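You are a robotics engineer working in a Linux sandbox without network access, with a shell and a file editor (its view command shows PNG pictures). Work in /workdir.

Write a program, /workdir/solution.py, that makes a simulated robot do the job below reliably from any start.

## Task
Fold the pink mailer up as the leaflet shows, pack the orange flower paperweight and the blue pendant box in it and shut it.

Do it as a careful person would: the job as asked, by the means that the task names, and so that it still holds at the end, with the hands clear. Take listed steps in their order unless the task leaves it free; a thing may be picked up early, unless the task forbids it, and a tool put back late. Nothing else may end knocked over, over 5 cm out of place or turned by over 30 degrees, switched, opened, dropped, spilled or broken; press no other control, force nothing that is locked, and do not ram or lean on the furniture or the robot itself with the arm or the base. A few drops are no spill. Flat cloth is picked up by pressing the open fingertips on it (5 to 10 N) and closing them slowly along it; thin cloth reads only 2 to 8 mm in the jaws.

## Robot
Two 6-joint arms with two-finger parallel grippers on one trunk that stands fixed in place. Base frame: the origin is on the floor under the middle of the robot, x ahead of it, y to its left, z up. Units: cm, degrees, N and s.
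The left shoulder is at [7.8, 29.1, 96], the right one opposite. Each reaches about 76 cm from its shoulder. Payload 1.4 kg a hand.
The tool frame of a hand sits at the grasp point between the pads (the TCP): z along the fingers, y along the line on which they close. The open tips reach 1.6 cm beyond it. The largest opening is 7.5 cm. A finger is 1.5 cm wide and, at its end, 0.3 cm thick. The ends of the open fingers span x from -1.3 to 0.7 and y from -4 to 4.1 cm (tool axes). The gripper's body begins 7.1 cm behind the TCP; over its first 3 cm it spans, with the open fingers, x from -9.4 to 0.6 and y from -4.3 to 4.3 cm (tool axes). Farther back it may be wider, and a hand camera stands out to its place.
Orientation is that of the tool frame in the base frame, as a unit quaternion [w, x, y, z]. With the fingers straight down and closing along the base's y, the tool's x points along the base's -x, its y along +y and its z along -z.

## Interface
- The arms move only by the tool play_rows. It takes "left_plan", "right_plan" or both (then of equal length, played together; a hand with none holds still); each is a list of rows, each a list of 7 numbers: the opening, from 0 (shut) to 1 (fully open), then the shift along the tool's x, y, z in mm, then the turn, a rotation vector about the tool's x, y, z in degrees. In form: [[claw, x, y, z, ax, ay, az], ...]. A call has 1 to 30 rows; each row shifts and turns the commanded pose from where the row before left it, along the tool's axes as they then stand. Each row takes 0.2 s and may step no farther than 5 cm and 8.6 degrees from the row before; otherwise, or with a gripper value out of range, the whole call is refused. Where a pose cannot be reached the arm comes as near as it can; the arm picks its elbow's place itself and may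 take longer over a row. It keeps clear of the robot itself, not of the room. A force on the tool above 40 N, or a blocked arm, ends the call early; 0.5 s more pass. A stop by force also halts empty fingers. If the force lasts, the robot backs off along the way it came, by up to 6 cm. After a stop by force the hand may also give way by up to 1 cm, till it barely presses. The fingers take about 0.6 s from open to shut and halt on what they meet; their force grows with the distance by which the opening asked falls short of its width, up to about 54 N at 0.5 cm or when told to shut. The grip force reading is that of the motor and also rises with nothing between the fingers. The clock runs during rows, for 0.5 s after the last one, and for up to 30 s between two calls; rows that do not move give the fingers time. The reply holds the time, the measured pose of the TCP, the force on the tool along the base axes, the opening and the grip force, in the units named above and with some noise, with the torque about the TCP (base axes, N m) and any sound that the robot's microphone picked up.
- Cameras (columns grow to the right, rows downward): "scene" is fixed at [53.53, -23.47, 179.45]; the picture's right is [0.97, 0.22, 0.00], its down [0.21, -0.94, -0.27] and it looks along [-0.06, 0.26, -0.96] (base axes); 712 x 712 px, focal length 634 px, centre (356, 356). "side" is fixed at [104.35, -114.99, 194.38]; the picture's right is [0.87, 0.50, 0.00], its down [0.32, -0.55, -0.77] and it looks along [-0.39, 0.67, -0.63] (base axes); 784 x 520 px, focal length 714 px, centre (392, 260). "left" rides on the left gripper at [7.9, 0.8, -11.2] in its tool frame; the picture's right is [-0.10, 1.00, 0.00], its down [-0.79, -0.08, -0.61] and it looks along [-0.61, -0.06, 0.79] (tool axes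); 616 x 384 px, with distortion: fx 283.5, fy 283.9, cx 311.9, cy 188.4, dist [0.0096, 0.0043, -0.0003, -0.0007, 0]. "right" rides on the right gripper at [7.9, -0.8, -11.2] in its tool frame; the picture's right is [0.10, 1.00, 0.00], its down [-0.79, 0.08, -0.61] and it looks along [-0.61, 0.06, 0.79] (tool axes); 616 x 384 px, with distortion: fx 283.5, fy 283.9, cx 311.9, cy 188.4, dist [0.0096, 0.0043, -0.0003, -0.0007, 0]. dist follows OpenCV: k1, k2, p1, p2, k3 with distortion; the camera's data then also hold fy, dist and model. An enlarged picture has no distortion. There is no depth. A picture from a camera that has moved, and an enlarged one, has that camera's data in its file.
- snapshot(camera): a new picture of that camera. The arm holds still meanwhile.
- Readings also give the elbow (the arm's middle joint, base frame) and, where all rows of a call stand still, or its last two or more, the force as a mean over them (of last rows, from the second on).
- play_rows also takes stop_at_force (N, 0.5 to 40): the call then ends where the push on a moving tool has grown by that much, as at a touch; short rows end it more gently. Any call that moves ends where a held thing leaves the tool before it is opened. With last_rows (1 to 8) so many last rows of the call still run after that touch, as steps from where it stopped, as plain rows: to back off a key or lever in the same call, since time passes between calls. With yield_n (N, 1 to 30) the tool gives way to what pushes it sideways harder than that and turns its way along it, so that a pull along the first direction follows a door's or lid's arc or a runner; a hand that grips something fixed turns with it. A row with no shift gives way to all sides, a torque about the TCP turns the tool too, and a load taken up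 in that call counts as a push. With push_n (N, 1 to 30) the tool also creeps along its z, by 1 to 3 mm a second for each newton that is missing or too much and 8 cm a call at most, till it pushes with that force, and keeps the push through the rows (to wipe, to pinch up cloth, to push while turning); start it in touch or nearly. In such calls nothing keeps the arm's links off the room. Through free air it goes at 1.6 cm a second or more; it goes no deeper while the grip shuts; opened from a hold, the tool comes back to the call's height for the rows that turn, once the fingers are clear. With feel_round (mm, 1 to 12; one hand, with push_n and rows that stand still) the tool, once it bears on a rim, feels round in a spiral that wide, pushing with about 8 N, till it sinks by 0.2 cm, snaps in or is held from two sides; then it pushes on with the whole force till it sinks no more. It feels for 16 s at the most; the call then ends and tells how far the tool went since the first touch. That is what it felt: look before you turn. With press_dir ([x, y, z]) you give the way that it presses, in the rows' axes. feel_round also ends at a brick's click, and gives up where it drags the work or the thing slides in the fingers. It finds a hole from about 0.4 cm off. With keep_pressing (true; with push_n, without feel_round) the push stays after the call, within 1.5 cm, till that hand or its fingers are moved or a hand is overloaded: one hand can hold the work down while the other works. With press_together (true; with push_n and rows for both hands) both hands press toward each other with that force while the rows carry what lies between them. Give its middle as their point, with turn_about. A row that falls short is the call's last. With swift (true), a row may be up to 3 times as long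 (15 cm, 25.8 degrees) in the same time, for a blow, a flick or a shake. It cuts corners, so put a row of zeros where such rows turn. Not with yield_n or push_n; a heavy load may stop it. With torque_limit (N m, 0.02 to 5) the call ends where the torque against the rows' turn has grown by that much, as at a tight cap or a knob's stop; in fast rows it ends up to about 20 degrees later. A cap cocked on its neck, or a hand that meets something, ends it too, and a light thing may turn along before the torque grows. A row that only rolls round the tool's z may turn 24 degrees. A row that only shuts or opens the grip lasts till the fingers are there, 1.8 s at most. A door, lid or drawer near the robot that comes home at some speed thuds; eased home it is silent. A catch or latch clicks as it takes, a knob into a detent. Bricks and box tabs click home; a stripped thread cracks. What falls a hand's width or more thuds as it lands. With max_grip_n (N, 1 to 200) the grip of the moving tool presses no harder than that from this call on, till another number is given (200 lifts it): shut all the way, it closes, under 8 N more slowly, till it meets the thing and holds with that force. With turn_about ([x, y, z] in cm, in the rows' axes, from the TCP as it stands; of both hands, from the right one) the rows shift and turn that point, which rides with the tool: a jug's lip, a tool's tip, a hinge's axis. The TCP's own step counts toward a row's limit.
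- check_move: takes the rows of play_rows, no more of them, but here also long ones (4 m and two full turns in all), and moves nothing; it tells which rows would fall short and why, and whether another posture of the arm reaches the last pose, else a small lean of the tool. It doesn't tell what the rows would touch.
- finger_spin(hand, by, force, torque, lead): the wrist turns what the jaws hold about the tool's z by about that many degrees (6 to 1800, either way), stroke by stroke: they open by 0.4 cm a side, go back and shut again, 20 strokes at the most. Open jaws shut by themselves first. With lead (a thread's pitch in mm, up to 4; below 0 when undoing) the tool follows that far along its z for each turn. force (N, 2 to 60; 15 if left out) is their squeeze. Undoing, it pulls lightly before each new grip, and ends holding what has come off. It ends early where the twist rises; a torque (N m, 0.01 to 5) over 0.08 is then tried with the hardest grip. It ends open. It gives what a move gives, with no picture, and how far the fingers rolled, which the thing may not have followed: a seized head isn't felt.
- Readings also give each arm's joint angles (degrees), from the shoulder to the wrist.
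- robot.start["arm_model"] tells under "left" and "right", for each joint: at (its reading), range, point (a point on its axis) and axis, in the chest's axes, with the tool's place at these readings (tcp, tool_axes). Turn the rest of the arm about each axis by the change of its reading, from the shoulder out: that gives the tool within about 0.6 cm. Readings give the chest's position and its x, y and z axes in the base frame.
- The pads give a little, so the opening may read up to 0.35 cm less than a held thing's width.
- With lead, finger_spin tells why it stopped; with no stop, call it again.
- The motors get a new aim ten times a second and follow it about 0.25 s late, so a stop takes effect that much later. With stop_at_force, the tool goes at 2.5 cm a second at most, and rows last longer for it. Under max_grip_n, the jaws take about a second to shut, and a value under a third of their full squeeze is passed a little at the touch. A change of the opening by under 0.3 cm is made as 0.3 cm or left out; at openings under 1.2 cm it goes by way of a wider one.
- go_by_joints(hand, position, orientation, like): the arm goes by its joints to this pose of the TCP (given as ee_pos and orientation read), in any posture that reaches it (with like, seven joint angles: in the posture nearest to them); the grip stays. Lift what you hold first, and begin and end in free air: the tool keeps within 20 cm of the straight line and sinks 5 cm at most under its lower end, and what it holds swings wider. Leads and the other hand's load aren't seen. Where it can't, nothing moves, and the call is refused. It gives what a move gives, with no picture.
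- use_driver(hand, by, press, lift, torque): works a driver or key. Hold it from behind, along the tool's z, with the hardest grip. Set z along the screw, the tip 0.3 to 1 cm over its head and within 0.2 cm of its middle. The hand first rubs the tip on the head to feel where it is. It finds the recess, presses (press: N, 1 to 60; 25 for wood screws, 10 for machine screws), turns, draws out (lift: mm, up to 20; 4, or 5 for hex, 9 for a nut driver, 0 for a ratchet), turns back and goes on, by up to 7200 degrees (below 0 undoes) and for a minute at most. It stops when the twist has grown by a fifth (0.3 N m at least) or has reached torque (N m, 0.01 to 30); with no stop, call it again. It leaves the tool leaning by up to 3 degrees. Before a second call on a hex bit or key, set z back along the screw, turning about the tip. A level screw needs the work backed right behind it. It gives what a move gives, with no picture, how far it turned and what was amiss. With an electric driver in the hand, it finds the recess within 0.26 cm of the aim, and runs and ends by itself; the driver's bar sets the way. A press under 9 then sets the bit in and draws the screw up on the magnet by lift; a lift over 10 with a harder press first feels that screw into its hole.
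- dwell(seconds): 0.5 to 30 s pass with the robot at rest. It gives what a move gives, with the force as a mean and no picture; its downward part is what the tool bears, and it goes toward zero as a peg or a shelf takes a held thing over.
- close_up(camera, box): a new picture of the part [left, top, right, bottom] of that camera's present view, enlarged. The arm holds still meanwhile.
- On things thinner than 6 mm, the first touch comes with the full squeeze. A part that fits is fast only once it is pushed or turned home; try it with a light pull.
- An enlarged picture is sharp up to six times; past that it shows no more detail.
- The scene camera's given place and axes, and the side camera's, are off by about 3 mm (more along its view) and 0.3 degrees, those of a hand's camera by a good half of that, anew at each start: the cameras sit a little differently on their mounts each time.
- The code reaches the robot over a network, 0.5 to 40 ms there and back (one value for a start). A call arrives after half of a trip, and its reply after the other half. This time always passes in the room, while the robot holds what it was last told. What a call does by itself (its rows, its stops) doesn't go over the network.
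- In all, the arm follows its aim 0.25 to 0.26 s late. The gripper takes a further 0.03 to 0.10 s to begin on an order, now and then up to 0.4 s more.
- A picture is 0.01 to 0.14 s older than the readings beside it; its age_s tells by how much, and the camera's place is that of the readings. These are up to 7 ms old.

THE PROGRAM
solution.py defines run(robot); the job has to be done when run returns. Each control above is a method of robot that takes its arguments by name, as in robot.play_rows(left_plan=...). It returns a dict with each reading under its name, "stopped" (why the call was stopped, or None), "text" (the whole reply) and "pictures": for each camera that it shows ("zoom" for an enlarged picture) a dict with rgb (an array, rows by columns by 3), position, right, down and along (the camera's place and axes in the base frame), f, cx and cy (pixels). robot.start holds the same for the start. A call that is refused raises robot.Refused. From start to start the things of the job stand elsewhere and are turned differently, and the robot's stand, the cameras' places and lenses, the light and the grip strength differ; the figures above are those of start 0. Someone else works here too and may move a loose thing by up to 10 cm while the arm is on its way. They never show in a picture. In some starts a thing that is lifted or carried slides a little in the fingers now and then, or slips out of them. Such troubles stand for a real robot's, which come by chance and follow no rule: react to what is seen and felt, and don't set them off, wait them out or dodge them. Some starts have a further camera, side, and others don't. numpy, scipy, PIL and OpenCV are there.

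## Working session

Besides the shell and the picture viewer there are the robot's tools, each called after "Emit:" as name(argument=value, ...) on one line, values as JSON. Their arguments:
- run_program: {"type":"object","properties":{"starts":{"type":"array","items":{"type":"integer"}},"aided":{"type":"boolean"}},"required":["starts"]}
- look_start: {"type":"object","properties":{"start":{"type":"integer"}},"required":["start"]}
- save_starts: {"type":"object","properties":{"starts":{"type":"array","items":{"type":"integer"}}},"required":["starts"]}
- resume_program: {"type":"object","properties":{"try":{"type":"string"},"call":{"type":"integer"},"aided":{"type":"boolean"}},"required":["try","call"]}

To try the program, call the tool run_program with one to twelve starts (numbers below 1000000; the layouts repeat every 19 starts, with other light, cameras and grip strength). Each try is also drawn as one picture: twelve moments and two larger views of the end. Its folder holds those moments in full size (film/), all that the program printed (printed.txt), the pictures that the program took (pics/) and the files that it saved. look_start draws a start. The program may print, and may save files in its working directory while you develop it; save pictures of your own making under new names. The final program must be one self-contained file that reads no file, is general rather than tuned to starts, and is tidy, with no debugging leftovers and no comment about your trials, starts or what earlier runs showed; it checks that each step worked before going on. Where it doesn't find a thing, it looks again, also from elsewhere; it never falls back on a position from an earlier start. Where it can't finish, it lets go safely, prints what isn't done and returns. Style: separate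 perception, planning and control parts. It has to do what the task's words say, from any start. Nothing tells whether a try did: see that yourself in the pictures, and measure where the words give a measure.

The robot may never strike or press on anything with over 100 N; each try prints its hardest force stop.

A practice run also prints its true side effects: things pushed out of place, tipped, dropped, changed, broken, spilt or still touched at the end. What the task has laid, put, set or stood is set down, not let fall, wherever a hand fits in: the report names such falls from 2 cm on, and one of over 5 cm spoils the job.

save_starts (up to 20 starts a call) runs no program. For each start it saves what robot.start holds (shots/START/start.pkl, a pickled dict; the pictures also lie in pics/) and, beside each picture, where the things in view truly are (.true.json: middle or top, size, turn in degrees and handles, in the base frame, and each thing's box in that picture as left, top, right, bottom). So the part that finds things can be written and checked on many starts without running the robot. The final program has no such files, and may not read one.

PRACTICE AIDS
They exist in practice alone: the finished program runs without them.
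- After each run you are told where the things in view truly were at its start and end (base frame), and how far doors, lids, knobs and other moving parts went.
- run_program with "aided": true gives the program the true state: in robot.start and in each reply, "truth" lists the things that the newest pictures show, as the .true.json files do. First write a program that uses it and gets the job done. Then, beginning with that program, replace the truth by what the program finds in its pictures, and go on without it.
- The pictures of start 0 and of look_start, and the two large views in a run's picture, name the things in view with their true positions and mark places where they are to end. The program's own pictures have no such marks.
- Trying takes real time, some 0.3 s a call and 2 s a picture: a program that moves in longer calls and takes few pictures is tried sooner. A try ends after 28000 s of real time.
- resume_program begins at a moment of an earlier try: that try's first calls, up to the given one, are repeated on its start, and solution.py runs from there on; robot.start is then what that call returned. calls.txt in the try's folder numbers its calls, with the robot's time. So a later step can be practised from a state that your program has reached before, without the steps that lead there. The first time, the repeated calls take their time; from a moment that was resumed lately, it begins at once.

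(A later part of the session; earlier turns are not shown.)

Emit:
run_program(starts=[57,58,59,60,61,63,65,67,69,72,74,75], aided=true)

```text
start 57: the program ran to its end; ended at 1460 s after 736 calls; force stops 0; side effects: none; picture: runs/097_start57/film.png
truly, at the start (base frame, cm): pink mailer middle [39.1, 13.8, 74.1], turned -58.0 degrees; orange flower paperweight middle [53.4, -9.9, 76.2], turned -124.0 degrees; pink mailer inside top [39.4, 14.0, 74.3], turned -58.0 degrees; blue pendant box middle [62.1, -15.8, 76.1], turned -119.0 degrees; pink mailer left front ear middle [26.9, 18.8, 74.1], turned to -0.0 degrees (shut 90.0, open 0.0); pink mailer left outer wall middle [33.0, 23.5, 74.1], turned to -0.0 degrees (shut 90.0, open 0.0); pink mailer front wall middle [32.5, 9.6, 74.1], turned to 0.0 degrees (shut 90.0, open 0.0); pink mailer left wall top middle [31.4, 26.0, 74.1], turned to -0.0 degrees (shut 90.0, open 0.0); pink mailer right front ear middle [38.2, 0.6, 74.1], turned to -0.0 degrees (shut 90.0, open 0.0); pink mailer left inner wall middle [29.9, 28.5, 74.1], turned to -0.0 degrees (shut 90.0, open 0.0); pink mailer left back ear middle [39.9, 26.9, 74.1], turned to 0.0 degrees (shut 90.0, open 0.0); pink mailer back wall middle [45.7, 17.9, 74.1], turned to -0.0 degrees (shut 90.0, open 0.0); pink mailer right inner wall middle [48.3, -1.0, 74.1], turned to -0.0 degrees (shut 90.0, open 0.0); pink mailer right wall top middle [46.7, 1.5, 74.1], turned to -0.0 degrees (shut 90.0, open 0.0); pink mailer right outer wall middle [45.2, 4.0, 74.1], turned to -0.0 degrees (shut 90.0, open 0.0); pink mailer left lid wing middle [47.1, 30.1, 74.1], turned to 0.0 degrees (shut 90.0, open 0.0)
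truly, at the end (base frame, cm): pink mailer middle [43.5, 12.6, 74.1], turned -86.0 degrees; orange flower paperweight middle [43.6, 8.9, 75.4], turned -109.0 degrees; pink mailer inside top [43.9, 12.6, 74.3], turned -86.0 degrees; blue pendant box middle [43.7, 15.3, 75.3], turned -85.0 degrees; pink mailer left wall top middle [42.8, 21.1, 79.5], turned to 80.1 degrees (shut 90.0, open 0.0); pink mailer left front ear middle [39.9, 20.9, 76.7], turned to 89.4 degrees (shut 90.0, open 0.0); pink mailer left outer wall middle [42.8, 21.4, 76.8], turned to 89.6 degrees (shut 90.0, open 0.0); pink mailer left lid wing middle [43.0, 20.3, 77.4], turned to 89.8 degrees (shut 90.0, open 0.0); pink mailer left inner wall middle [42.9, 20.7, 77.0], turned to 99.0 degrees (shut 90.0, open 0.0); pink mailer left back ear middle [45.7, 21.3, 76.6], turned to 89.5 degrees (shut 90.0, open 0.0); pink mailer lid middle [43.6, 12.6, 79.3], turned to 91.0 degrees (shut 90.0, open 0.0); pink mailer front wall middle [38.3, 12.2, 76.8], turned to 89.3 degrees (shut 90.0, open 0.0); pink mailer tuck flap middle [38.6, 12.2, 76.8], turned to 88.5 degrees (shut 90.0, open 0.0); pink mailer back wall middle [48.6, 13.0, 76.8], turned to 91.1 degrees (shut 90.0, open 0.0); mailer leaflet middle [61.1, 44.1, 87.3], turned -34.0 degrees; pink mailer right wall top middle [44.2, 4.1, 79.5], turned to 79.6 degrees (shut 90.0, open 0.0)
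truly, parts that move: pink mailer left front ear turns from 90 (shut) to 0 (open) degrees: -0 at the start, -53.2 to 155.5 on the way, 89.4 at the end; pink mailer left outer wall turns from 90 (shut) to 0 (open) degrees: -0 at the start, -0.2 to 90.6 on the way, 89.6 at the end; pink mailer front wall turns from 90 (shut) to 0 (open) degrees: 0 at the start, 0 to 153.3 on the way, 89.3 at the end; pink mailer left wall top turns from 90 (shut) to 0 (open) degrees: -0 at the start, -0.1 to 93 on the way, 80.1 at the end; pink mailer right front ear turns from 90 (shut) to 0 (open) degrees: -0 at the start, -53.2 to 149.4 on the way, 89.4 at the end; pink mailer left inner wall turns from 90 (shut) to 0 (open) degrees: -0 at the start, -0.1 to 110.7 on the way, 99 at the end; pink mailer left back ear turns from 90 (shut) to 0 (open) degrees: 0 at the start, 0 to 155.1 on the way, 89.5 at the end; pink mailer back wall turns from 90 (shut) to 0 (open) degrees: -0 at the start, -0.1 to 91.5 on the way, 91.1 at the end
0 LBE=89 LOW=90 LWT=80 LIW=99 LLW=90 | err [ 0.14  0.25 -0.  ] RWT=9 LWT=7 LIW=4
MARK 629  stage 7 t 0 real 2089
STEP fold in the right lid wing call 629
  plan right 17
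   in_place [ 0.01  0.04 -0.11] 0.94 131
LOOK [ 42.51  13.86 -81.99] FW=92 BW=91 L=-1 RFE=88 RBE=88 ROW=91 RWT=89 RIW=99 RLW=93 LFE=88 LBE=88 LOW=90 LWT=88 LIW=102 LLW=90 cpu 3.8
TRUE [ 42.3  13.6 -82. ] FW=91 BW=90 RFE=90 RBE=89 ROW=90 RWT=80 RIW=100 RLW=92 LFE=90 LBE=89 LOW=90 LWT=80 LIW=99 LLW=90 | err [0.21 0.26 0.01] RWT=9 LWT=7 LIW=4
MARK 654  stage 7 t 0 real 2204
STAGE tuck the lid in
STEP bend the tuck flap call 654
  plan right 21
   in_place [ 0.01  0.03 -0.15] 0.94 128
LOOK [ 42.66  14.   -83.32] FW=91 BW=90 L=-2 TF=47 RFE=92 RBE=88 ROW=91 RWT=89 RIW=99 RLW=93 LFE=88 LBE=88 LOW=90 LWT=88 LIW=102 LLW=90 cpu 4.0
TRUE [ 42.5  13.7 -83. ] FW=91 BW=90 L=-1 TF=46 RFE=90 RBE=89 ROW=90 RWT=80 RIW=100 RLW=92 LFE=89 LBE=89 LOW=90 LWT=80 LIW=99 LLW=90 | err [ 0.16  0.3  -0.32] RWT=9 LWT=8 LIW=3
MARK 677  stage 8 t 0 real 2319
STEP fold in the tuck flap call 677
  plan left 2
   in_place [0.   0.02 0.  ] 0.91 185
LOOK [ 43.05  13.63 -83.4 ] FW=91 BW=91 TF=84 RFE=88 RBE=88 ROW=91 RWT=89 RIW=99 RLW=93 LFE=88 LBE=88 LOW=90 LWT=88 LIW=102 LLW=90 cpu 3.9
TRUE [ 42.9  13.3 -84. ] FW=91 BW=90 TF=81 RFE=90 RBE=89 ROW=90 RWT=80 RIW=100 RLW=92 LFE=90 LBE=90 LOW=90 LWT=80 LIW=99 LLW=90 | err [0.15 0.33 0.6 ] RWT=9 LWT=8 LIW=3
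MARK 693  stage 8 t 0 real 2376
STEP tip the lid call 693
  plan left 9
   in_place [-0.01  0.02  0.13] 0.94 130
TEXT 698 ['stopped in row 22 (left hand): the held thing left the tool; the commanded pose is now the measured one']
LOOK [ 43.1   12.9  -84.37] FW=91 BW=91 L=32 TF=83 RFE=92 RBE=88 ROW=91 RWT=89 RIW=99 RLW=92 LFE=117 LBE=88 LOW=91 LWT=88 LIW=102 LLW=91 cpu 13.4
TRUE [ 42.9  12.6 -84. ] FW=91 BW=91 L=32 TF=82 RFE=90 RBE=90 ROW=90 RWT=80 RIW=100 RLW=92 LFE=90 LBE=90 LOW=90 LWT=80 LIW=99 LLW=90 | err [ 0.2   0.3  -0.37] RWT=9 LFE=27 LWT=8 LIW=3
MARK 712  stage 8 t 0 real 2455
STEP shut the lid call 712
  plan left 0
   in_place [-0.01  0.02  0.04] 0.87 36
LOOK [ 43.71  12.91 -85.44] FW=90 BW=92 L=92 TF=122 RFE=88 RBE=88 ROW=91 RWT=89 RIW=99 RLW=74 LFE=117 LBE=88 LOW=90 LWT=88 LIW=102 LLW=67 cpu 15.6
TRUE [ 43.5  12.6 -86. ] FW=89 BW=91 L=91 TF=88 RFE=89 RBE=90 ROW=90 RWT=80 RIW=99 RLW=92 LFE=89 LBE=90 LOW=90 LWT=80 LIW=99 LLW=90 | err [0.21 0.31 0.56] TF=34 RWT=9 RLW=-17 LFE=27 LWT=8 LIW=3 LLW=-23
MARK 736  stage 8 t 0 real 2539

start 58: the program ran to its end; ended at 1619 s after 792 calls; force stops 1, the hardest at 45 N; side effects: none; picture: runs/097_start58/film.png
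truly, at the start (base frame, cm): pink mailer middle [38.4, 5.9, 74.1], turned -64.0 degrees; orange flower paperweight middle [62.3, -12.0, 76.2], turned -70.0 degrees; pink mailer inside top [38.8, 6.1, 74.3], turned -64.0 degrees; blue pendant box middle [72.1, -8.4, 76.1], turned -65.0 degrees; pink mailer left front ear middle [26.8, 12.2, 74.1], turned to -0.0 degrees (shut 90.0, open 0.0); pink mailer left outer wall middle [33.4, 16.3, 74.1], turned to -0.0 degrees (shut 90.0, open 0.0); pink mailer left wall top middle [32.1, 18.9, 74.1], turned to -0.0 degrees (shut 90.0, open 0.0); pink mailer front wall middle [31.4, 2.5, 74.1], turned to 0.0 degrees (shut 90.0, open 0.0); pink mailer left inner wall middle [30.8, 21.6, 74.1], turned to -0.0 degrees (shut 90.0, open 0.0); pink mailer left back ear middle [40.6, 18.9, 74.1], turned to 0.0 degrees (shut 90.0, open 0.0); pink mailer back wall middle [45.5, 9.3, 74.1], turned to -0.0 degrees (shut 90.0, open 0.0); pink mailer right front ear middle [36.2, -7.1, 74.1], turned to -0.0 degrees (shut 90.0, open 0.0); pink mailer left lid wing middle [48.2, 21.4, 74.1], turned to 0.0 degrees (shut 90.0, open 0.0); pink mailer right outer wall middle [43.5, -4.4, 74.1], turned to -0.0 degrees (shut 90.0, open 0.0); pink mailer lid middle [52.3, 12.7, 74.1], turned to -0.0 degrees (shut 90.0, open 0.0); pink mailer right back ear middle [50.0, -0.4, 74.1], turned to 0.0 degrees (shut 90.0, open 0.0)
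truly, at the end (base frame, cm): pink mailer middle [44.2, 10.1, 74.1], turned -82.0 degrees; orange flower paperweight middle [45.0, 6.4, 75.4], turned -74.0 degrees; pink mailer inside top [44.6, 10.2, 74.3], turned -82.0 degrees; blue pendant box middle [44.0, 13.3, 75.3], turned -83.0 degrees; pink mailer left wall top middle [43.1, 18.6, 79.5], turned to 80.2 degrees (shut 90.0, open 0.0); pink mailer left front ear middle [40.2, 18.2, 76.7], turned to 89.5 degrees (shut 90.0, open 0.0); pink mailer left outer wall middle [43.0, 18.9, 76.8], turned to 89.6 degrees (shut 90.0, open 0.0); pink mailer left lid wing middle [43.2, 17.7, 77.3], turned to 90.9 degrees (shut 90.0, open 0.0); pink mailer left inner wall middle [43.1, 18.2, 77.0], turned to 98.9 degrees (shut 90.0, open 0.0); pink mailer left back ear middle [45.9, 18.9, 76.6], turned to 89.5 degrees (shut 90.0, open 0.0); pink mailer lid middle [44.3, 10.1, 79.3], turned to 91.0 degrees (shut 90.0, open 0.0); pink mailer front wall middle [39.1, 9.4, 76.8], turned to 89.3 degrees (shut 90.0, open 0.0); pink mailer tuck flap middle [39.4, 9.5, 76.8], turned to 88.5 degrees (shut 90.0, open 0.0); pink mailer back wall middle [49.3, 10.8, 76.8], turned to 91.2 degrees (shut 90.0, open 0.0); mailer leaflet middle [63.1, 40.2, 87.3], turned -39.0 degrees; pink mailer right wall top middle [45.4, 1.7, 79.5], turned to 80.5 degrees (shut 90.0, open 0.0)
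truly, parts that move: pink mailer left front ear turns from 90 (shut) to 0 (open) degrees: -0 at the start, -72.5 to 172 on the way, 89.5 at the end; pink mailer left outer wall turns from 90 (shut) to 0 (open) degrees: -0 at the start, -0.5 to 90.6 on the way, 89.6 at the end; pink mailer left wall top turns from 90 (shut) to 0 (open) degrees: -0 at the start, -0.1 to 96.4 on the way, 80.2 at the end; pink mailer front wall turns from 90 (shut) to 0 (open) degrees: 0 at the start, 0 to 159 on the way, 89.3 at the end; pink mailer left inner wall turns from 90 (shut) to 0 (open) degrees: -0 at the start, -0.1 to 108.3 on the way, 98.9 at the end; pink mailer left back ear turns from 90 (shut) to 0 (open) degrees: 0 at the start, 0 to 145.8 on the way, 89.5 at the end; pink mailer back wall turns from 90 (shut) to 0 (open) degrees: -0 at the start, -0.2 to 91.5 on the way, 91.2 at the end; pink mailer right front ear turns from 90 (shut) to 0 (open) degrees: -0 at the start, -72.5 to 172 on the way, 89.5 at the end
12 LLW=91 cpu 3.8
TRUE [ 43.8  11.  -81. ] FW=91 BW=90 RFE=90 RBE=89 ROW=90 RWT=80 RIW=99 RLW=92 LFE=90 LBE=89 LOW=90 LWT=80 LIW=99 LLW=91 | err [-0.75  0.13 -0.25] RWT=13 LIW=13
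MARK 706  stage 7 t 0 real 2418
STAGE tuck the lid in
STEP bend the tuck flap call 706
  plan right 22
   in_place [-0.01  0.03 -0.12] 0.81 122
LOOK [ 43.1   11.09 -82.12] FW=92 BW=89 L=-2 TF=49 RFE=88 RBE=88 ROW=90 RWT=94 RIW=99 RLW=93 LFE=88 LBE=87 LOW=90 LWT=80 LIW=112 LLW=91 cpu 3.9
TRUE [ 43.8  10.9 -82. ] FW=91 BW=89 L=-1 TF=48 RFE=90 RBE=89 ROW=90 RWT=80 RIW=99 RLW=92 LFE=90 LBE=89 LOW=90 LWT=80 LIW=99 LLW=91 | err [-0.7   0.19 -0.12] RWT=13 LIW=13
MARK 730  stage 8 t 0 real 2527
STEP fold in the tuck flap call 730
  plan left 3
   in_place [-0.    0.03 -0.08] 0.85 177
LOOK [ 43.42  10.85 -81.89] FW=92 BW=91 TF=83 RFE=88 RBE=88 ROW=90 RWT=94 RIW=98 RLW=93 LFE=88 LBE=87 LOW=90 LWT=80 LIW=112 LLW=91 cpu 3.7
TRUE [ 44.1  10.7 -82. ] FW=91 BW=90 TF=81 RFE=90 RBE=89 ROW=90 RWT=80 RIW=99 RLW=92 LFE=90 LBE=89 LOW=90 LWT=80 LIW=99 LLW=91 | err [-0.68  0.15  0.11] RWT=13 LIW=13
MARK 745  stage 8 t 0 real 2579
STEP tip the lid call 745
  plan left 7
   in_place [ 0.01  0.02 -0.07] 0.82 139
TEXT 750 ['stopped in row 22 (left hand): the held thing left the tool; the commanded pose is now the measured one']
TEXT 756 ['stopped in row 16 (left hand): the held thing left the tool; the commanded pose is now the measured one']
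TEXT 759 ['stopped in row 4 (left hand): the held thing left the tool; the commanded pose is now the measured one']
TEXT 760 ['stopped in row 4 (left hand): the held thing left the tool; the commanded pose is now the measured one']
LOOK [ 42.8   10.16 -83.05] FW=92 BW=91 L=32 TF=84 RFE=92 RBE=88 ROW=90 RWT=94 RIW=98 RLW=93 LFE=88 LBE=87 LOW=91 LWT=80 LIW=112 LLW=91 cpu 13.2
TRUE [ 43.5  10.  -83. ] FW=90 BW=91 L=32 TF=81 RFE=90 RBE=90 ROW=90 RWT=80 RIW=99 RLW=92 LFE=90 LBE=90 LOW=90 LWT=80 LIW=99 LLW=91 | err [-0.7   0.16 -0.05] TF=3 RWT=13 LIW=13
MARK 767  stage 8 t 0 real 2666
STEP shut the lid call 767
  plan left 0
   in_place [-0.04  0.33  0.08] 0.68 23
LOOK [ 43.5   10.27 -82.16] FW=90 BW=91 L=90 TF=116 RFE=96 RBE=88 ROW=90 RWT=94 RIW=98 RLW=88 LFE=88 LBE=87 LOW=90 LWT=80 LIW=112 LLW=63 cpu 14.9
TRUE [ 44.2  10.1 -82. ] FW=89 BW=91 L=91 TF=88 RFE=90 RBE=90 ROW=90 RWT=80 RIW=99 RLW=92 LFE=90 LBE=90 LOW=90 LWT=80 LIW=99 LLW=91 | err [-0.7   0.17 -0.16] TF=27 RFE=6 RWT=14 RLW=-4 LIW=13 LLW=-28
MARK 792  stage 8 t 0 real 2749

start 59: the program ran to its end; ended at 1509 s after 781 calls; force stops 0; side effects: none; picture: runs/097_start59/film.png
truly, at the start (base frame, cm): pink mailer middle [32.1, 16.1, 74.1], turned -15.0 degrees; orange flower paperweight middle [55.0, -10.1, 76.2], turned -26.0 degrees; pink mailer inside top [32.2, 16.5, 74.3], turned -15.0 degrees; blue pendant box middle [59.6, -0.7, 76.1], turned -21.0 degrees; pink mailer back wall middle [34.1, 23.7, 74.1], turned to -0.0 degrees (shut 90.0, open 0.0); pink mailer lid middle [36.1, 31.0, 74.1], turned to -0.0 degrees (shut 90.0, open 0.0); pink mailer left back ear middle [23.7, 26.3, 74.1], turned to 0.0 degrees (shut 90.0, open 0.0); pink mailer left lid wing middle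 [26.8, 33.6, 74.1], turned to 0.0 degrees (shut 90.0, open 0.0); pink mailer left outer wall middle [21.0, 19.0, 74.1], turned to -0.0 degrees (shut 90.0, open 0.0); pink mailer right back ear middle [44.4, 20.8, 74.1], turned to 0.0 degrees (shut 90.0, open 0.0); pink mailer left wall top middle [18.1, 19.8, 74.1], turned to -0.0 degrees (shut 90.0, open 0.0); pink mailer right lid wing middle [45.4, 28.7, 74.1], turned to 0.0 degrees (shut 90.0, open 0.0); pink mailer front wall middle [30.1, 8.6, 74.1], turned to 0.0 degrees (shut 90.0, open 0.0); pink mailer right outer wall middle [43.2, 13.2, 74.1], turned to -0.0 degrees (shut 90.0, open 0.0); pink mailer tuck flap middle [37.9, 38.1, 74.1], turned to -0.0 degrees (shut 90.0, open 0.0); pink mailer left inner wall middle [15.3, 20.6, 74.1], turned to -0.0 degrees (shut 90.0, open 0.0)
truly, at the end (base frame, cm): pink mailer middle [44.3, 10.5, 74.1], turned -84.0 degrees; orange flower paperweight middle [45.5, 7.2, 75.4], turned 12.0 degrees; pink mailer inside top [44.7, 10.5, 74.3], turned -84.0 degrees; blue pendant box middle [44.1, 13.6, 75.3], turned 95.0 degrees; pink mailer left wall top middle [43.5, 18.9, 79.5], turned to 77.5 degrees (shut 90.0, open 0.0); pink mailer left front ear middle [40.6, 18.6, 76.7], turned to 89.5 degrees (shut 90.0, open 0.0); pink mailer left outer wall middle [43.5, 19.3, 76.8], turned to 89.6 degrees (shut 90.0, open 0.0); pink mailer left lid wing middle [43.7, 18.2, 77.3], turned to 88.9 degrees (shut 90.0, open 0.0); pink mailer left inner wall middle [43.5, 18.6, 77.0], turned to 101.5 degrees (shut 90.0, open 0.0); pink mailer left back ear middle [46.4, 19.2, 76.6], turned to 89.5 degrees (shut 90.0, open 0.0); pink mailer lid middle [44.4, 10.5, 79.2], turned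 to 91.3 degrees (shut 90.0, open 0.0); pink mailer front wall middle [39.2, 10.0, 76.8], turned to 89.3 degrees (shut 90.0, open 0.0); pink mailer tuck flap middle [39.5, 10.0, 76.7], turned to 88.2 degrees (shut 90.0, open 0.0); pink mailer back wall middle [49.4, 11.0, 76.8], turned to 91.2 degrees (shut 90.0, open 0.0); mailer leaflet middle [64.2, 37.7, 87.3], turned -50.0 degrees; pink mailer right wall top middle [45.2, 2.0, 79.5], turned to 82.1 degrees (shut 90.0, open 0.0)
truly, parts that move: pink mailer back wall turns from 90 (shut) to 0 (open) degrees: -0 at the start, -0.1 to 91.5 on the way, 91.2 at the end; pink mailer lid turns from 90 (shut) to 0 (open) degrees: -0 at the start, -3.5 to 91.5 on the way, 91.3 at the end; pink mailer left back ear turns from 90 (shut) to 0 (open) degrees: 0 at the start, 0 to 153.9 on the way, 89.5 at the end; pink mailer left lid wing turns from 90 (shut) to 0 (open) degrees: 0 at the start, -0.1 to 154 on the way, 88.9 at the end; pink mailer left outer wall turns from 90 (shut) to 0 (open) degrees: -0 at the start, -0.3 to 90.6 on the way, 89.6 at the end; pink mailer right back ear turns from 90 (shut) to 0 (open) degrees: 0 at the start, 0 to 150 on the way, 89.4 at the end; pink mailer left wall top turns from 90 (shut) to 0 (open) degrees: -0 at the start, -0.1 to 85.9 on the way, 77.5 at the end; pink mailer right lid wing turns from 90 (shut) to 0 (open) degrees: 0 at the start, -0.1 to 153.7 on the way, 91.2 at the end
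[-3.  , -5.05,  3.3 ])]) cpu 0.2
   in_place [-0.03  0.02  0.17] 0.91 72
LOOK [ 44.03  11.65 -80.86] FW=92 BW=91 L=-1 RFE=108 RBE=90 ROW=92 RWT=37 RIW=68 RLW=92 LFE=92 LBE=88 LOW=90 LWT=91 LIW=99 LLW=88 cpu 3.4
TRUE [ 44.1  11.5 -81. ] FW=91 BW=90 TF=-1 RFE=89 RBE=89 ROW=90 RWT=82 RIW=97 RLW=91 LFE=90 LBE=90 LOW=90 LWT=78 LIW=101 LLW=88 | err [-0.07  0.15  0.14] RFE=19 RWT=-45 RIW=-29 LWT=12
MARK 695  stage 8 t 0 real 2168
  plan right 21
   in_place [-0.    0.02 -0.07] 0.93 139
LOOK [ 44.29  11.64 -82.46] FW=92 BW=90 L=-2 TF=46 RFE=120 RBE=90 ROW=92 RWT=39 RIW=70 RLW=92 LFE=92 LBE=88 LOW=90 LWT=91 LIW=99 LLW=88 cpu 3.8
TRUE [ 44.4  11.5 -82. ] FW=91 BW=90 L=-1 TF=45 RFE=89 RBE=89 ROW=90 RWT=82 RIW=97 RLW=91 LFE=90 LBE=90 LOW=90 LWT=78 LIW=102 LLW=88 | err [-0.11  0.14 -0.46] RFE=31 RWT=-43 RIW=-27 LWT=13
MARK 718  stage 8 t 0 real 2276
STEP fold in the tuck flap call 718
  plan left 5
   in_place [ 0.01  0.02 -0.03] 0.95 262
LOOK [ 44.13  11.39 -81.93] FW=92 BW=91 L=-2 TF=85 RFE=120 RBE=90 ROW=92 RWT=40 RIW=70 RLW=92 LFE=92 LBE=88 LOW=90 LWT=91 LIW=99 LLW=88 cpu 1.7
TRUE [ 44.2  11.3 -82. ] FW=91 BW=90 L=-1 TF=83 RFE=89 RBE=89 ROW=90 RWT=82 RIW=97 RLW=91 LFE=90 LBE=90 LOW=90 LWT=78 LIW=102 LLW=88 | err [-0.07  0.09  0.07] RFE=31 RWT=-42 RIW=-27 LWT=13
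MARK 734  stage 8 t 0 real 2335
STEP tip the lid call 734
  plan left 9
   in_place [ 0.01  0.02 -0.07] 0.95 179
TEXT 739 ['stopped in row 22 (left hand): the held thing left the tool; the commanded pose is now the measured one']
TEXT 745 ['stopped in row 2 (left hand): the held thing left the tool; the commanded pose is now the measured one']
LOOK [ 43.68  10.63 -83.48] FW=92 BW=91 L=31 TF=86 RFE=120 RBE=90 ROW=93 RWT=41 RIW=71 RLW=92 LFE=92 LBE=88 LOW=90 LWT=91 LIW=99 LLW=89 cpu 6.3
TRUE [ 43.7  10.5 -83. ] FW=91 BW=91 L=31 TF=83 RFE=89 RBE=89 ROW=90 RWT=82 RIW=97 RLW=91 LFE=90 LBE=90 LOW=90 LWT=78 LIW=102 LLW=88 | err [-0.02  0.13 -0.48] RFE=31 ROW=3 RWT=-41 RIW=-27 LWT=14
MARK 754  stage 8 t 0 real 2413
STEP shut the lid call 754
  plan left 0
   in_place [-0.01  0.03  0.1 ] 0.88 51
LOOK [ 44.28  10.6  -84.46] FW=90 BW=92 L=91 TF=84 RFE=120 RBE=90 ROW=92 RWT=42 RIW=71 RLW=73 LFE=88 LBE=88 LOW=90 LWT=91 LIW=99 LLW=64 cpu 15.8
TRUE [ 44.3  10.5 -84. ] FW=89 BW=91 L=91 TF=88 RFE=89 RBE=89 ROW=90 RWT=82 RIW=97 RLW=91 LFE=90 LBE=90 LOW=90 LWT=78 LIW=102 LLW=89 | err [-0.02  0.1  -0.46] TF=-4 RFE=31 RWT=-40 RIW=-26 RLW=-18 LWT=14 LLW=-25
MARK 781  stage 8 t 0 real 2503

start 60: the program ran to its end; ended at 12 s after 7 calls; force stops 0; side effects: none; picture: runs/097_start60/film.png
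truly, at the start (base frame, cm): pink mailer middle [41.2, 17.9, 74.1], turned -63.0 degrees; orange flower paperweight middle [43.4, -19.4, 76.2], turned -81.0 degrees; pink mailer inside top [41.6, 18.1, 74.3], turned -63.0 degrees; blue pendant box middle [53.8, -17.8, 76.1], turned -76.0 degrees; pink mailer front wall middle [34.3, 14.3, 74.1], turned to 0.0 degrees (shut 90.0, open 0.0); pink mailer left front ear middle [29.5, 23.9, 74.1], turned to -0.0 degrees (shut 90.0, open 0.0); pink mailer right front ear middle [39.3, 4.9, 74.1], turned to -0.0 degrees (shut 90.0, open 0.0); pink mailer left outer wall middle [35.9, 28.1, 74.1], turned to -0.0 degrees (shut 90.0, open 0.0); pink mailer right outer wall middle [46.5, 7.7, 74.1], turned to -0.0 degrees (shut 90.0, open 0.0); pink mailer left wall top middle [34.6, 30.8, 74.1], turned to -0.0 degrees (shut 90.0, open 0.0); pink mailer back wall middle [48.1, 21.5, 74.1], turned to -0.0 degrees (shut 90.0, open 0.0); pink mailer right wall top middle [47.8, 5.0, 74.1], turned to -0.0 degrees (shut 90.0, open 0.0); pink mailer left inner wall middle [33.2, 33.4, 74.1], turned to -0.0 degrees (shut 90.0, open 0.0); pink mailer left back ear middle [43.1, 30.9, 74.1], turned to 0.0 degrees (shut 90.0, open 0.0); pink mailer right inner wall middle [49.2, 2.4, 74.1], turned to -0.0 degrees (shut 90.0, open 0.0); pink mailer right back ear middle [52.9, 11.9, 74.1], turned to 0.0 degrees (shut 90.0, open 0.0)
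truly, at the end (base frame, cm): pink mailer middle [41.2, 17.9, 74.1], turned -63.0 degrees; orange flower paperweight middle [43.4, -19.4, 76.2], turned -81.0 degrees; pink mailer inside top [41.6, 18.1, 74.3], turned -63.0 degrees; blue pendant box middle [53.8, -17.8, 76.1], turned -76.0 degrees; pink mailer left front ear middle [29.5, 23.9, 74.1], turned to -0.0 degrees (shut 90.0, open 0.0); pink mailer front wall middle [34.3, 14.3, 74.1], turned to 0.0 degrees (shut 90.0, open 0.0); pink mailer left outer wall middle [35.9, 28.1, 74.1], turned to -0.0 degrees (shut 90.0, open 0.0); pink mailer left wall top middle [34.6, 30.8, 74.1], turned to -0.0 degrees (shut 90.0, open 0.0); pink mailer left inner wall middle [33.2, 33.4, 74.1], turned to -0.0 degrees (shut 90.0, open 0.0); pink mailer left back ear middle [43.1, 30.9, 74.1], turned to 0.0 degrees (shut 90.0, open 0.0); pink mailer right front ear middle [39.3, 4.9, 74.1], turned to -0.0 degrees (shut 90.0, open 0.0); pink mailer back wall middle [48.1, 21.5, 74.1], turned to -0.0 degrees (shut 90.0, open 0.0); purple gift board middle [49.3, -18.5, 74.5], turned -81.0 degrees; pink mailer right outer wall middle [46.5, 7.7, 74.1], turned to -0.0 degrees (shut 90.0, open 0.0); pink mailer right wall top middle [47.8, 5.0, 74.1], turned to -0.0 degrees (shut 90.0, open 0.0); pink mailer left lid wing middle [50.6, 33.6, 74.1], turned to 0.0 degrees (shut 90.0, open 0.0)
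truly, parts that move: pink mailer front wall turns from 90 (shut) to 0 (open) degrees: 0 at the start, 0 to 0 on the way, 0 at the end; pink mailer left front ear turns from 90 (shut) to 0 (open) degrees: -0 at the start, -0 to -0 on the way, -0 at the end; pink mailer right front ear turns from 90 (shut) to 0 (open) degrees: -0 at the start, -0 to -0 on the way, -0 at the end; pink mailer left outer wall turns from 90 (shut) to 0 (open) degrees: -0 at the start, -0 to -0 on the way, -0 at the end; pink mailer right outer wall turns from 90 (shut) to 0 (open) degrees: -0 at the start, -0 to -0 on the way, -0 at the end; pink mailer left wall top turns from 90 (shut) to 0 (open) degrees: -0 at the start, -0 to -0 on the way, -0 at the end; pink mailer back wall turns from 90 (shut) to 0 (open) degrees: -0 at the start, -0 to -0 on the way, -0 at the end; pink mailer right wall top turns from 90 (shut) to 0 (open) degrees: -0 at the start, -0 to -0 on the way, -0 at the end
STAGE find the things
STUCK the table and the leaflet aren't to be seen

start 61: the program ran to its end; ended at 1507 s after 748 calls; force stops 0; side effects: none; picture: runs/097_start61/film.png
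truly, at the start (base frame, cm): pink mailer middle [33.0, 10.8, 74.1], turned -62.0 degrees; orange flower paperweight middle [59.1, -12.7, 76.2], turned 30.0 degrees; pink mailer inside top [33.3, 11.0, 74.3], turned -62.0 degrees; blue pendant box middle [53.8, -3.6, 76.1], turned 35.0 degrees; pink mailer left back ear middle [34.8, 23.8, 74.1], turned to 0.0 degrees (shut 90.0, open 0.0); pink mailer back wall middle [39.9, 14.4, 74.1], turned to -0.0 degrees (shut 90.0, open 0.0); pink mailer left outer wall middle [27.7, 21.0, 74.1], turned to -0.0 degrees (shut 90.0, open 0.0); pink mailer right front ear middle [31.2, -2.3, 74.1], turned to -0.0 degrees (shut 90.0, open 0.0); pink mailer left wall top middle [26.3, 23.6, 74.1], turned to -0.0 degrees (shut 90.0, open 0.0); pink mailer left lid wing middle [42.3, 26.5, 74.1], turned to 0.0 degrees (shut 90.0, open 0.0); pink mailer right inner wall middle [41.0, -4.6, 74.1], turned to -0.0 degrees (shut 90.0, open 0.0); pink mailer lid middle [46.7, 17.9, 74.1], turned to -0.0 degrees (shut 90.0, open 0.0); pink mailer right wall top middle [39.7, -2.1, 74.1], turned to -0.0 degrees (shut 90.0, open 0.0); pink mailer left inner wall middle [25.0, 26.2, 74.1], turned to -0.0 degrees (shut 90.0, open 0.0); pink mailer right outer wall middle [38.3, 0.6, 74.1], turned to -0.0 degrees (shut 90.0, open 0.0); pink mailer left front ear middle [21.2, 16.8, 74.1], turned to -0.0 degrees (shut 90.0, open 0.0)
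truly, at the end (base frame, cm): pink mailer middle [41.4, 10.7, 74.1], turned -83.0 degrees; orange flower paperweight middle [41.8, 6.7, 75.4], turned 30.0 degrees; pink mailer inside top [41.7, 10.8, 74.3], turned -83.0 degrees; blue pendant box middle [40.5, 14.2, 75.3], turned 96.0 degrees; pink mailer left wall top middle [40.3, 19.2, 79.5], turned to 80.9 degrees (shut 90.0, open 0.0); pink mailer left front ear middle [37.4, 18.8, 76.7], turned to 89.4 degrees (shut 90.0, open 0.0); pink mailer left outer wall middle [40.3, 19.5, 76.8], turned to 89.5 degrees (shut 90.0, open 0.0); pink mailer left lid wing middle [40.5, 18.4, 77.3], turned to 89.8 degrees (shut 90.0, open 0.0); pink mailer left inner wall middle [40.4, 18.8, 77.0], turned to 98.2 degrees (shut 90.0, open 0.0); pink mailer left back ear middle [43.2, 19.5, 76.6], turned to 89.5 degrees (shut 90.0, open 0.0); pink mailer lid middle [41.4, 10.7, 79.3], turned to 91.1 degrees (shut 90.0, open 0.0); pink mailer front wall middle [36.2, 10.1, 76.8], turned to 89.3 degrees (shut 90.0, open 0.0); pink mailer tuck flap middle [36.5, 10.1, 76.7], turned to 88.4 degrees (shut 90.0, open 0.0); pink mailer back wall middle [46.4, 11.3, 76.8], turned to 91.2 degrees (shut 90.0, open 0.0); pink mailer right wall top middle [42.4, 2.3, 79.5], turned to 81.6 degrees (shut 90.0, open 0.0); pink mailer right lid wing middle [42.3, 3.0, 77.3], turned to 88.8 degrees (shut 90.0, open 0.0)
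truly, parts that move: pink mailer left back ear turns from 90 (shut) to 0 (open) degrees: 0 at the start, 0 to 152.5 on the way, 89.5 at the end; pink mailer back wall turns from 90 (shut) to 0 (open) degrees: -0 at the start, -0.4 to 91.5 on the way, 91.2 at the end; pink mailer left outer wall turns from 90 (shut) to 0 (open) degrees: -0 at the start, -0.1 to 90.5 on the way, 89.5 at the end; pink mailer right front ear turns from 90 (shut) to 0 (open) degrees: -0 at the start, -72.7 to 159.2 on the way, 89.4 at the end; pink mailer left wall top turns from 90 (shut) to 0 (open) degrees: -0 at the start, -0.3 to 93.1 on the way, 80.9 at the end; pink mailer left lid wing turns from 90 (shut) to 0 (open) degrees: 0 at the start, 0 to 150.7 on the way, 89.8 at the end; pink mailer right inner wall turns from 90 (shut) to 0 (open) degrees: -0 at the start, -0.1 to 109.6 on the way, 97.5 at the end; pink mailer lid turns from 90 (shut) to 0 (open) degrees: -0 at the start, -3.2 to 91.5 on the way, 91.1 at the end
W=62 LFE=89 LBE=89 LOW=90 LWT=81 LIW=98 LLW=90 | err [ 0.64 -0.13 -0.04] RFE=30 RWT=-34 RIW=-25 LWT=4 LIW=7
MARK 639  stage 7 t 0 real 2145
STEP fold in the right lid wing call 639
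  plan right 16
   in_place [-0.    0.04  0.19] 0.94 121
LOOK [ 40.73  11.5  -82.12] FW=92 BW=91 L=-1 RFE=119 RBE=90 ROW=92 RWT=47 RIW=72 RLW=93 LFE=92 LBE=92 LOW=90 LWT=85 LIW=106 LLW=90 cpu 1.8
TRUE [ 40.1  11.6 -82. ] FW=91 BW=90 TF=-1 RFE=90 RBE=89 ROW=90 RWT=82 RIW=98 RLW=91 LFE=90 LBE=89 LOW=90 LWT=81 LIW=98 LLW=90 | err [ 0.63 -0.1  -0.12] RFE=30 RWT=-35 RIW=-26 LWT=4 LIW=8
MARK 664  stage 7 t 0 real 2248
STAGE tuck the lid in
STEP bend the tuck flap call 664
  plan right 25
   in_place [-0.01  0.02  0.08] 0.90 135
LOOK [ 41.13  11.65 -83.96] FW=92 BW=90 L=-2 TF=45 RFE=119 RBE=90 ROW=92 RWT=47 RIW=72 RLW=86 LFE=92 LBE=92 LOW=90 LWT=85 LIW=106 LLW=90 cpu 1.8
TRUE [ 40.5  11.7 -84. ] FW=91 BW=90 L=-1 TF=44 RFE=90 RBE=89 ROW=90 RWT=82 RIW=98 RLW=82 LFE=89 LBE=89 LOW=90 LWT=81 LIW=98 LLW=90 | err [ 0.63 -0.05  0.04] RFE=30 RWT=-34 RIW=-26 RLW=4 LWT=4 LIW=8
MARK 688  stage 8 t 0 real 2365
STEP fold in the tuck flap call 688
  plan left 1
   in_place [ 0.   -0.    0.03] 0.92 215
LOOK [ 41.42  11.06 -83.75] FW=92 BW=91 TF=84 RFE=119 RBE=90 ROW=92 RWT=48 RIW=72 RLW=85 LFE=92 LBE=92 LOW=90 LWT=85 LIW=106 LLW=90 cpu 1.7
TRUE [ 40.8  11.2 -84. ] FW=91 BW=90 TF=81 RFE=90 RBE=89 ROW=90 RWT=82 RIW=98 RLW=82 LFE=89 LBE=89 LOW=90 LWT=81 LIW=98 LLW=90 | err [ 0.62 -0.14  0.25] RFE=30 RWT=-34 RIW=-26 LWT=4 LIW=8
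MARK 704  stage 8 t 0 real 2419
STEP tip the lid call 704
  plan left 7
   in_place [0.01 0.01 0.05] 0.92 119
LOOK [ 41.32  10.72 -83.87] FW=92 BW=91 L=30 TF=84 RFE=120 RBE=90 ROW=92 RWT=48 RIW=72 RLW=88 LFE=92 LBE=92 LOW=90 LWT=85 LIW=106 LLW=90 cpu 6.5
TRUE [ 40.7  10.8 -84. ] FW=91 BW=91 L=30 TF=82 RFE=90 RBE=89 ROW=90 RWT=82 RIW=98 RLW=88 LFE=90 LBE=90 LOW=90 LWT=81 LIW=98 LLW=90 | err [ 0.62 -0.08  0.13] RFE=30 RWT=-34 RIW=-26 LWT=4 LIW=8
MARK 720  stage 8 t 0 real 2489
STEP shut the lid call 720
  plan left 0
   in_place [-0.    0.02  0.05] 0.87 51
LOOK [ 41.99  10.63 -83.33] FW=90 BW=91 L=91 TF=122 RFE=120 RBE=90 ROW=92 RWT=49 RIW=72 RLW=72 LFE=92 LBE=92 LOW=90 LWT=85 LIW=106 LLW=64 cpu 16.0
TRUE [ 41.4  10.7 -83. ] FW=89 BW=91 L=91 TF=88 RFE=89 RBE=89 ROW=90 RWT=82 RIW=98 RLW=89 LFE=89 LBE=90 LOW=90 LWT=81 LIW=98 LLW=90 | err [ 0.59 -0.07 -0.33] TF=33 RFE=31 RWT=-33 RIW=-25 RLW=-17 LWT=4 LIW=8 LLW=-26
MARK 748  stage 8 t 0 real 2578

start 63: the program ran to its end; ended at 1516 s after 817 calls; force stops 0; side effects: none; picture: runs/097_start63/film.png
truly, at the start (base frame, cm): pink mailer middle [38.7, 16.0, 74.1], turned -102.0 degrees; orange flower paperweight middle [47.7, -12.1, 76.2], turned 88.0 degrees; pink mailer inside top [39.1, 15.9, 74.3], turned -102.0 degrees; blue pendant box middle [37.2, -11.8, 76.1], turned 93.0 degrees; pink mailer front wall middle [31.1, 17.6, 74.1], turned to 0.0 degrees (shut 90.0, open 0.0); pink mailer left front ear middle [33.6, 28.1, 74.1], turned to -0.0 degrees (shut 90.0, open 0.0); pink mailer left outer wall middle [41.2, 27.2, 74.1], turned to -0.0 degrees (shut 90.0, open 0.0); pink mailer left wall top middle [41.8, 30.1, 74.1], turned to -0.0 degrees (shut 90.0, open 0.0); pink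 mailer right front ear middle [28.9, 7.2, 74.1], turned to -0.0 degrees (shut 90.0, open 0.0); pink mailer left inner wall middle [42.5, 32.9, 74.1], turned to -0.0 degrees (shut 90.0, open 0.0); pink mailer back wall middle [46.4, 14.3, 74.1], turned to -0.0 degrees (shut 90.0, open 0.0); pink mailer left back ear middle [48.5, 24.8, 74.1], turned to 0.0 degrees (shut 90.0, open 0.0); pink mailer right outer wall middle [36.2, 4.7, 74.1], turned to -0.0 degrees (shut 90.0, open 0.0); pink mailer right wall top middle [35.6, 1.8, 74.1], turned to -0.0 degrees (shut 90.0, open 0.0); pink mailer right back ear middle [43.9, 3.8, 74.1], turned to 0.0 degrees (shut 90.0, open 0.0); pink mailer right inner wall middle [35.0, -1.0, 74.1], turned to -0.0 degrees (shut 90.0, open 0.0)
truly, at the end (base frame, cm): pink mailer middle [42.4, 11.7, 74.1], turned -86.0 degrees; pink mailer inside top [42.8, 11.7, 74.3], turned -86.0 degrees; blue pendant box middle [41.9, 14.9, 75.3], turned 91.0 degrees; pink mailer left wall top middle [41.8, 20.2, 79.5], turned to 80.2 degrees (shut 90.0, open 0.0); pink mailer left front ear middle [38.9, 20.0, 76.7], turned to 89.4 degrees (shut 90.0, open 0.0); pink mailer left outer wall middle [41.8, 20.5, 76.8], turned to 89.6 degrees (shut 90.0, open 0.0); pink mailer left lid wing middle [41.9, 19.3, 77.3], turned to 91.5 degrees (shut 90.0, open 0.0); pink mailer left inner wall middle [41.9, 19.8, 77.0], turned to 98.9 degrees (shut 90.0, open 0.0); pink mailer left back ear middle [44.7, 20.4, 76.6], turned to 89.5 degrees (shut 90.0, open 0.0); pink mailer lid middle [42.5, 11.7, 79.3], turned to 91.1 degrees (shut 90.0, open 0.0); pink mailer front wall middle [37.2, 11.4, 76.8], turned to 89.3 degrees (shut 90.0, open 0.0); pink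 mailer tuck flap middle [37.5, 11.4, 76.8], turned to 88.4 degrees (shut 90.0, open 0.0); purple gift board middle [41.7, -12.0, 74.5], turned 88.0 degrees; pink mailer back wall middle [47.5, 12.1, 76.8], turned to 91.2 degrees (shut 90.0, open 0.0); pink mailer right wall top middle [43.0, 3.2, 79.5], turned to 81.5 degrees (shut 90.0, open 0.0); pink mailer right lid wing middle [43.0, 4.1, 77.3], turned to 91.9 degrees (shut 90.0, open 0.0)
truly, parts that move: pink mailer front wall turns from 90 (shut) to 0 (open) degrees: 0 at the start, 0 to 153.8 on the way, 89.3 at the end; pink mailer left front ear turns from 90 (shut) to 0 (open) degrees: -0 at the start, -50.8 to 150.3 on the way, 89.4 at the end; pink mailer left outer wall turns from 90 (shut) to 0 (open) degrees: -0 at the start, -0.1 to 90.6 on the way, 89.6 at the end; pink mailer left wall top turns from 90 (shut) to 0 (open) degrees: -0 at the start, -0.1 to 93.9 on the way, 80.2 at the end; pink mailer right front ear turns from 90 (shut) to 0 (open) degrees: -0 at the start, -55.8 to 150.4 on the way, 89.4 at the end; pink mailer left inner wall turns from 90 (shut) to 0 (open) degrees: -0 at the start, -0.1 to 109.5 on the way, 98.9 at the end; pink mailer back wall turns from 90 (shut) to 0 (open) degrees: -0 at the start, -0.1 to 91.5 on the way, 91.2 at the end; pink mailer left back ear turns from 90 (shut) to 0 (open) degrees: 0 at the start, 0 to 155.7 on the way, 89.5 at the end
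0.]), 'right', np.float64(2.2), [array([-3.  , -5.14,  3.3 ])]) cpu 0.3
   in_place [-0.04 -0.02  0.51] 0.91 67
LOOK [ 43.88  11.87 -80.25] FW=90 BW=92 L=-2 TF=1 RFE=85 RBE=88 ROW=90 RWT=88 RIW=100 RLW=93 LFE=88 LBE=93 LOW=90 LWT=64 LIW=102 LLW=92 cpu 2.6
TRUE [ 43.   11.7 -80. ] FW=90 BW=90 RFE=89 RBE=89 ROW=90 RWT=82 RIW=98 RLW=92 LFE=89 LBE=89 LOW=90 LWT=80 LIW=99 LLW=92 | err [ 0.88  0.17 -0.25] RFE=-4 RWT=7 LBE=4 LWT=-16
MARK 727  stage 8 t 0 real 2154
  plan right 20
   in_place [ 0.01  0.02 -0.13] 0.94 153
LOOK [ 44.06  11.79 -79.93] FW=90 BW=91 TF=51 RFE=85 RBE=88 ROW=90 RWT=88 RIW=100 RLW=93 LFE=88 LBE=93 LOW=90 LWT=63 LIW=102 LLW=92 cpu 4.0
TRUE [ 43.2  11.7 -80. ] FW=90 BW=90 TF=51 RFE=89 RBE=89 ROW=90 RWT=82 RIW=98 RLW=92 LFE=89 LBE=89 LOW=90 LWT=80 LIW=99 LLW=92 | err [0.86 0.09 0.07] RFE=-4 RWT=7 LBE=4 LWT=-17
MARK 751  stage 8 t 0 real 2279
STEP fold in the tuck flap call 751
  plan left 2
   in_place [ 0.    0.01 -0.06] 0.94 301
LOOK [ 43.95  11.54 -80.19] FW=90 BW=92 L=-1 TF=83 RFE=85 RBE=88 ROW=90 RWT=88 RIW=99 RLW=93 LFE=88 LBE=93 LOW=90 LWT=63 LIW=102 LLW=92 cpu 3.8
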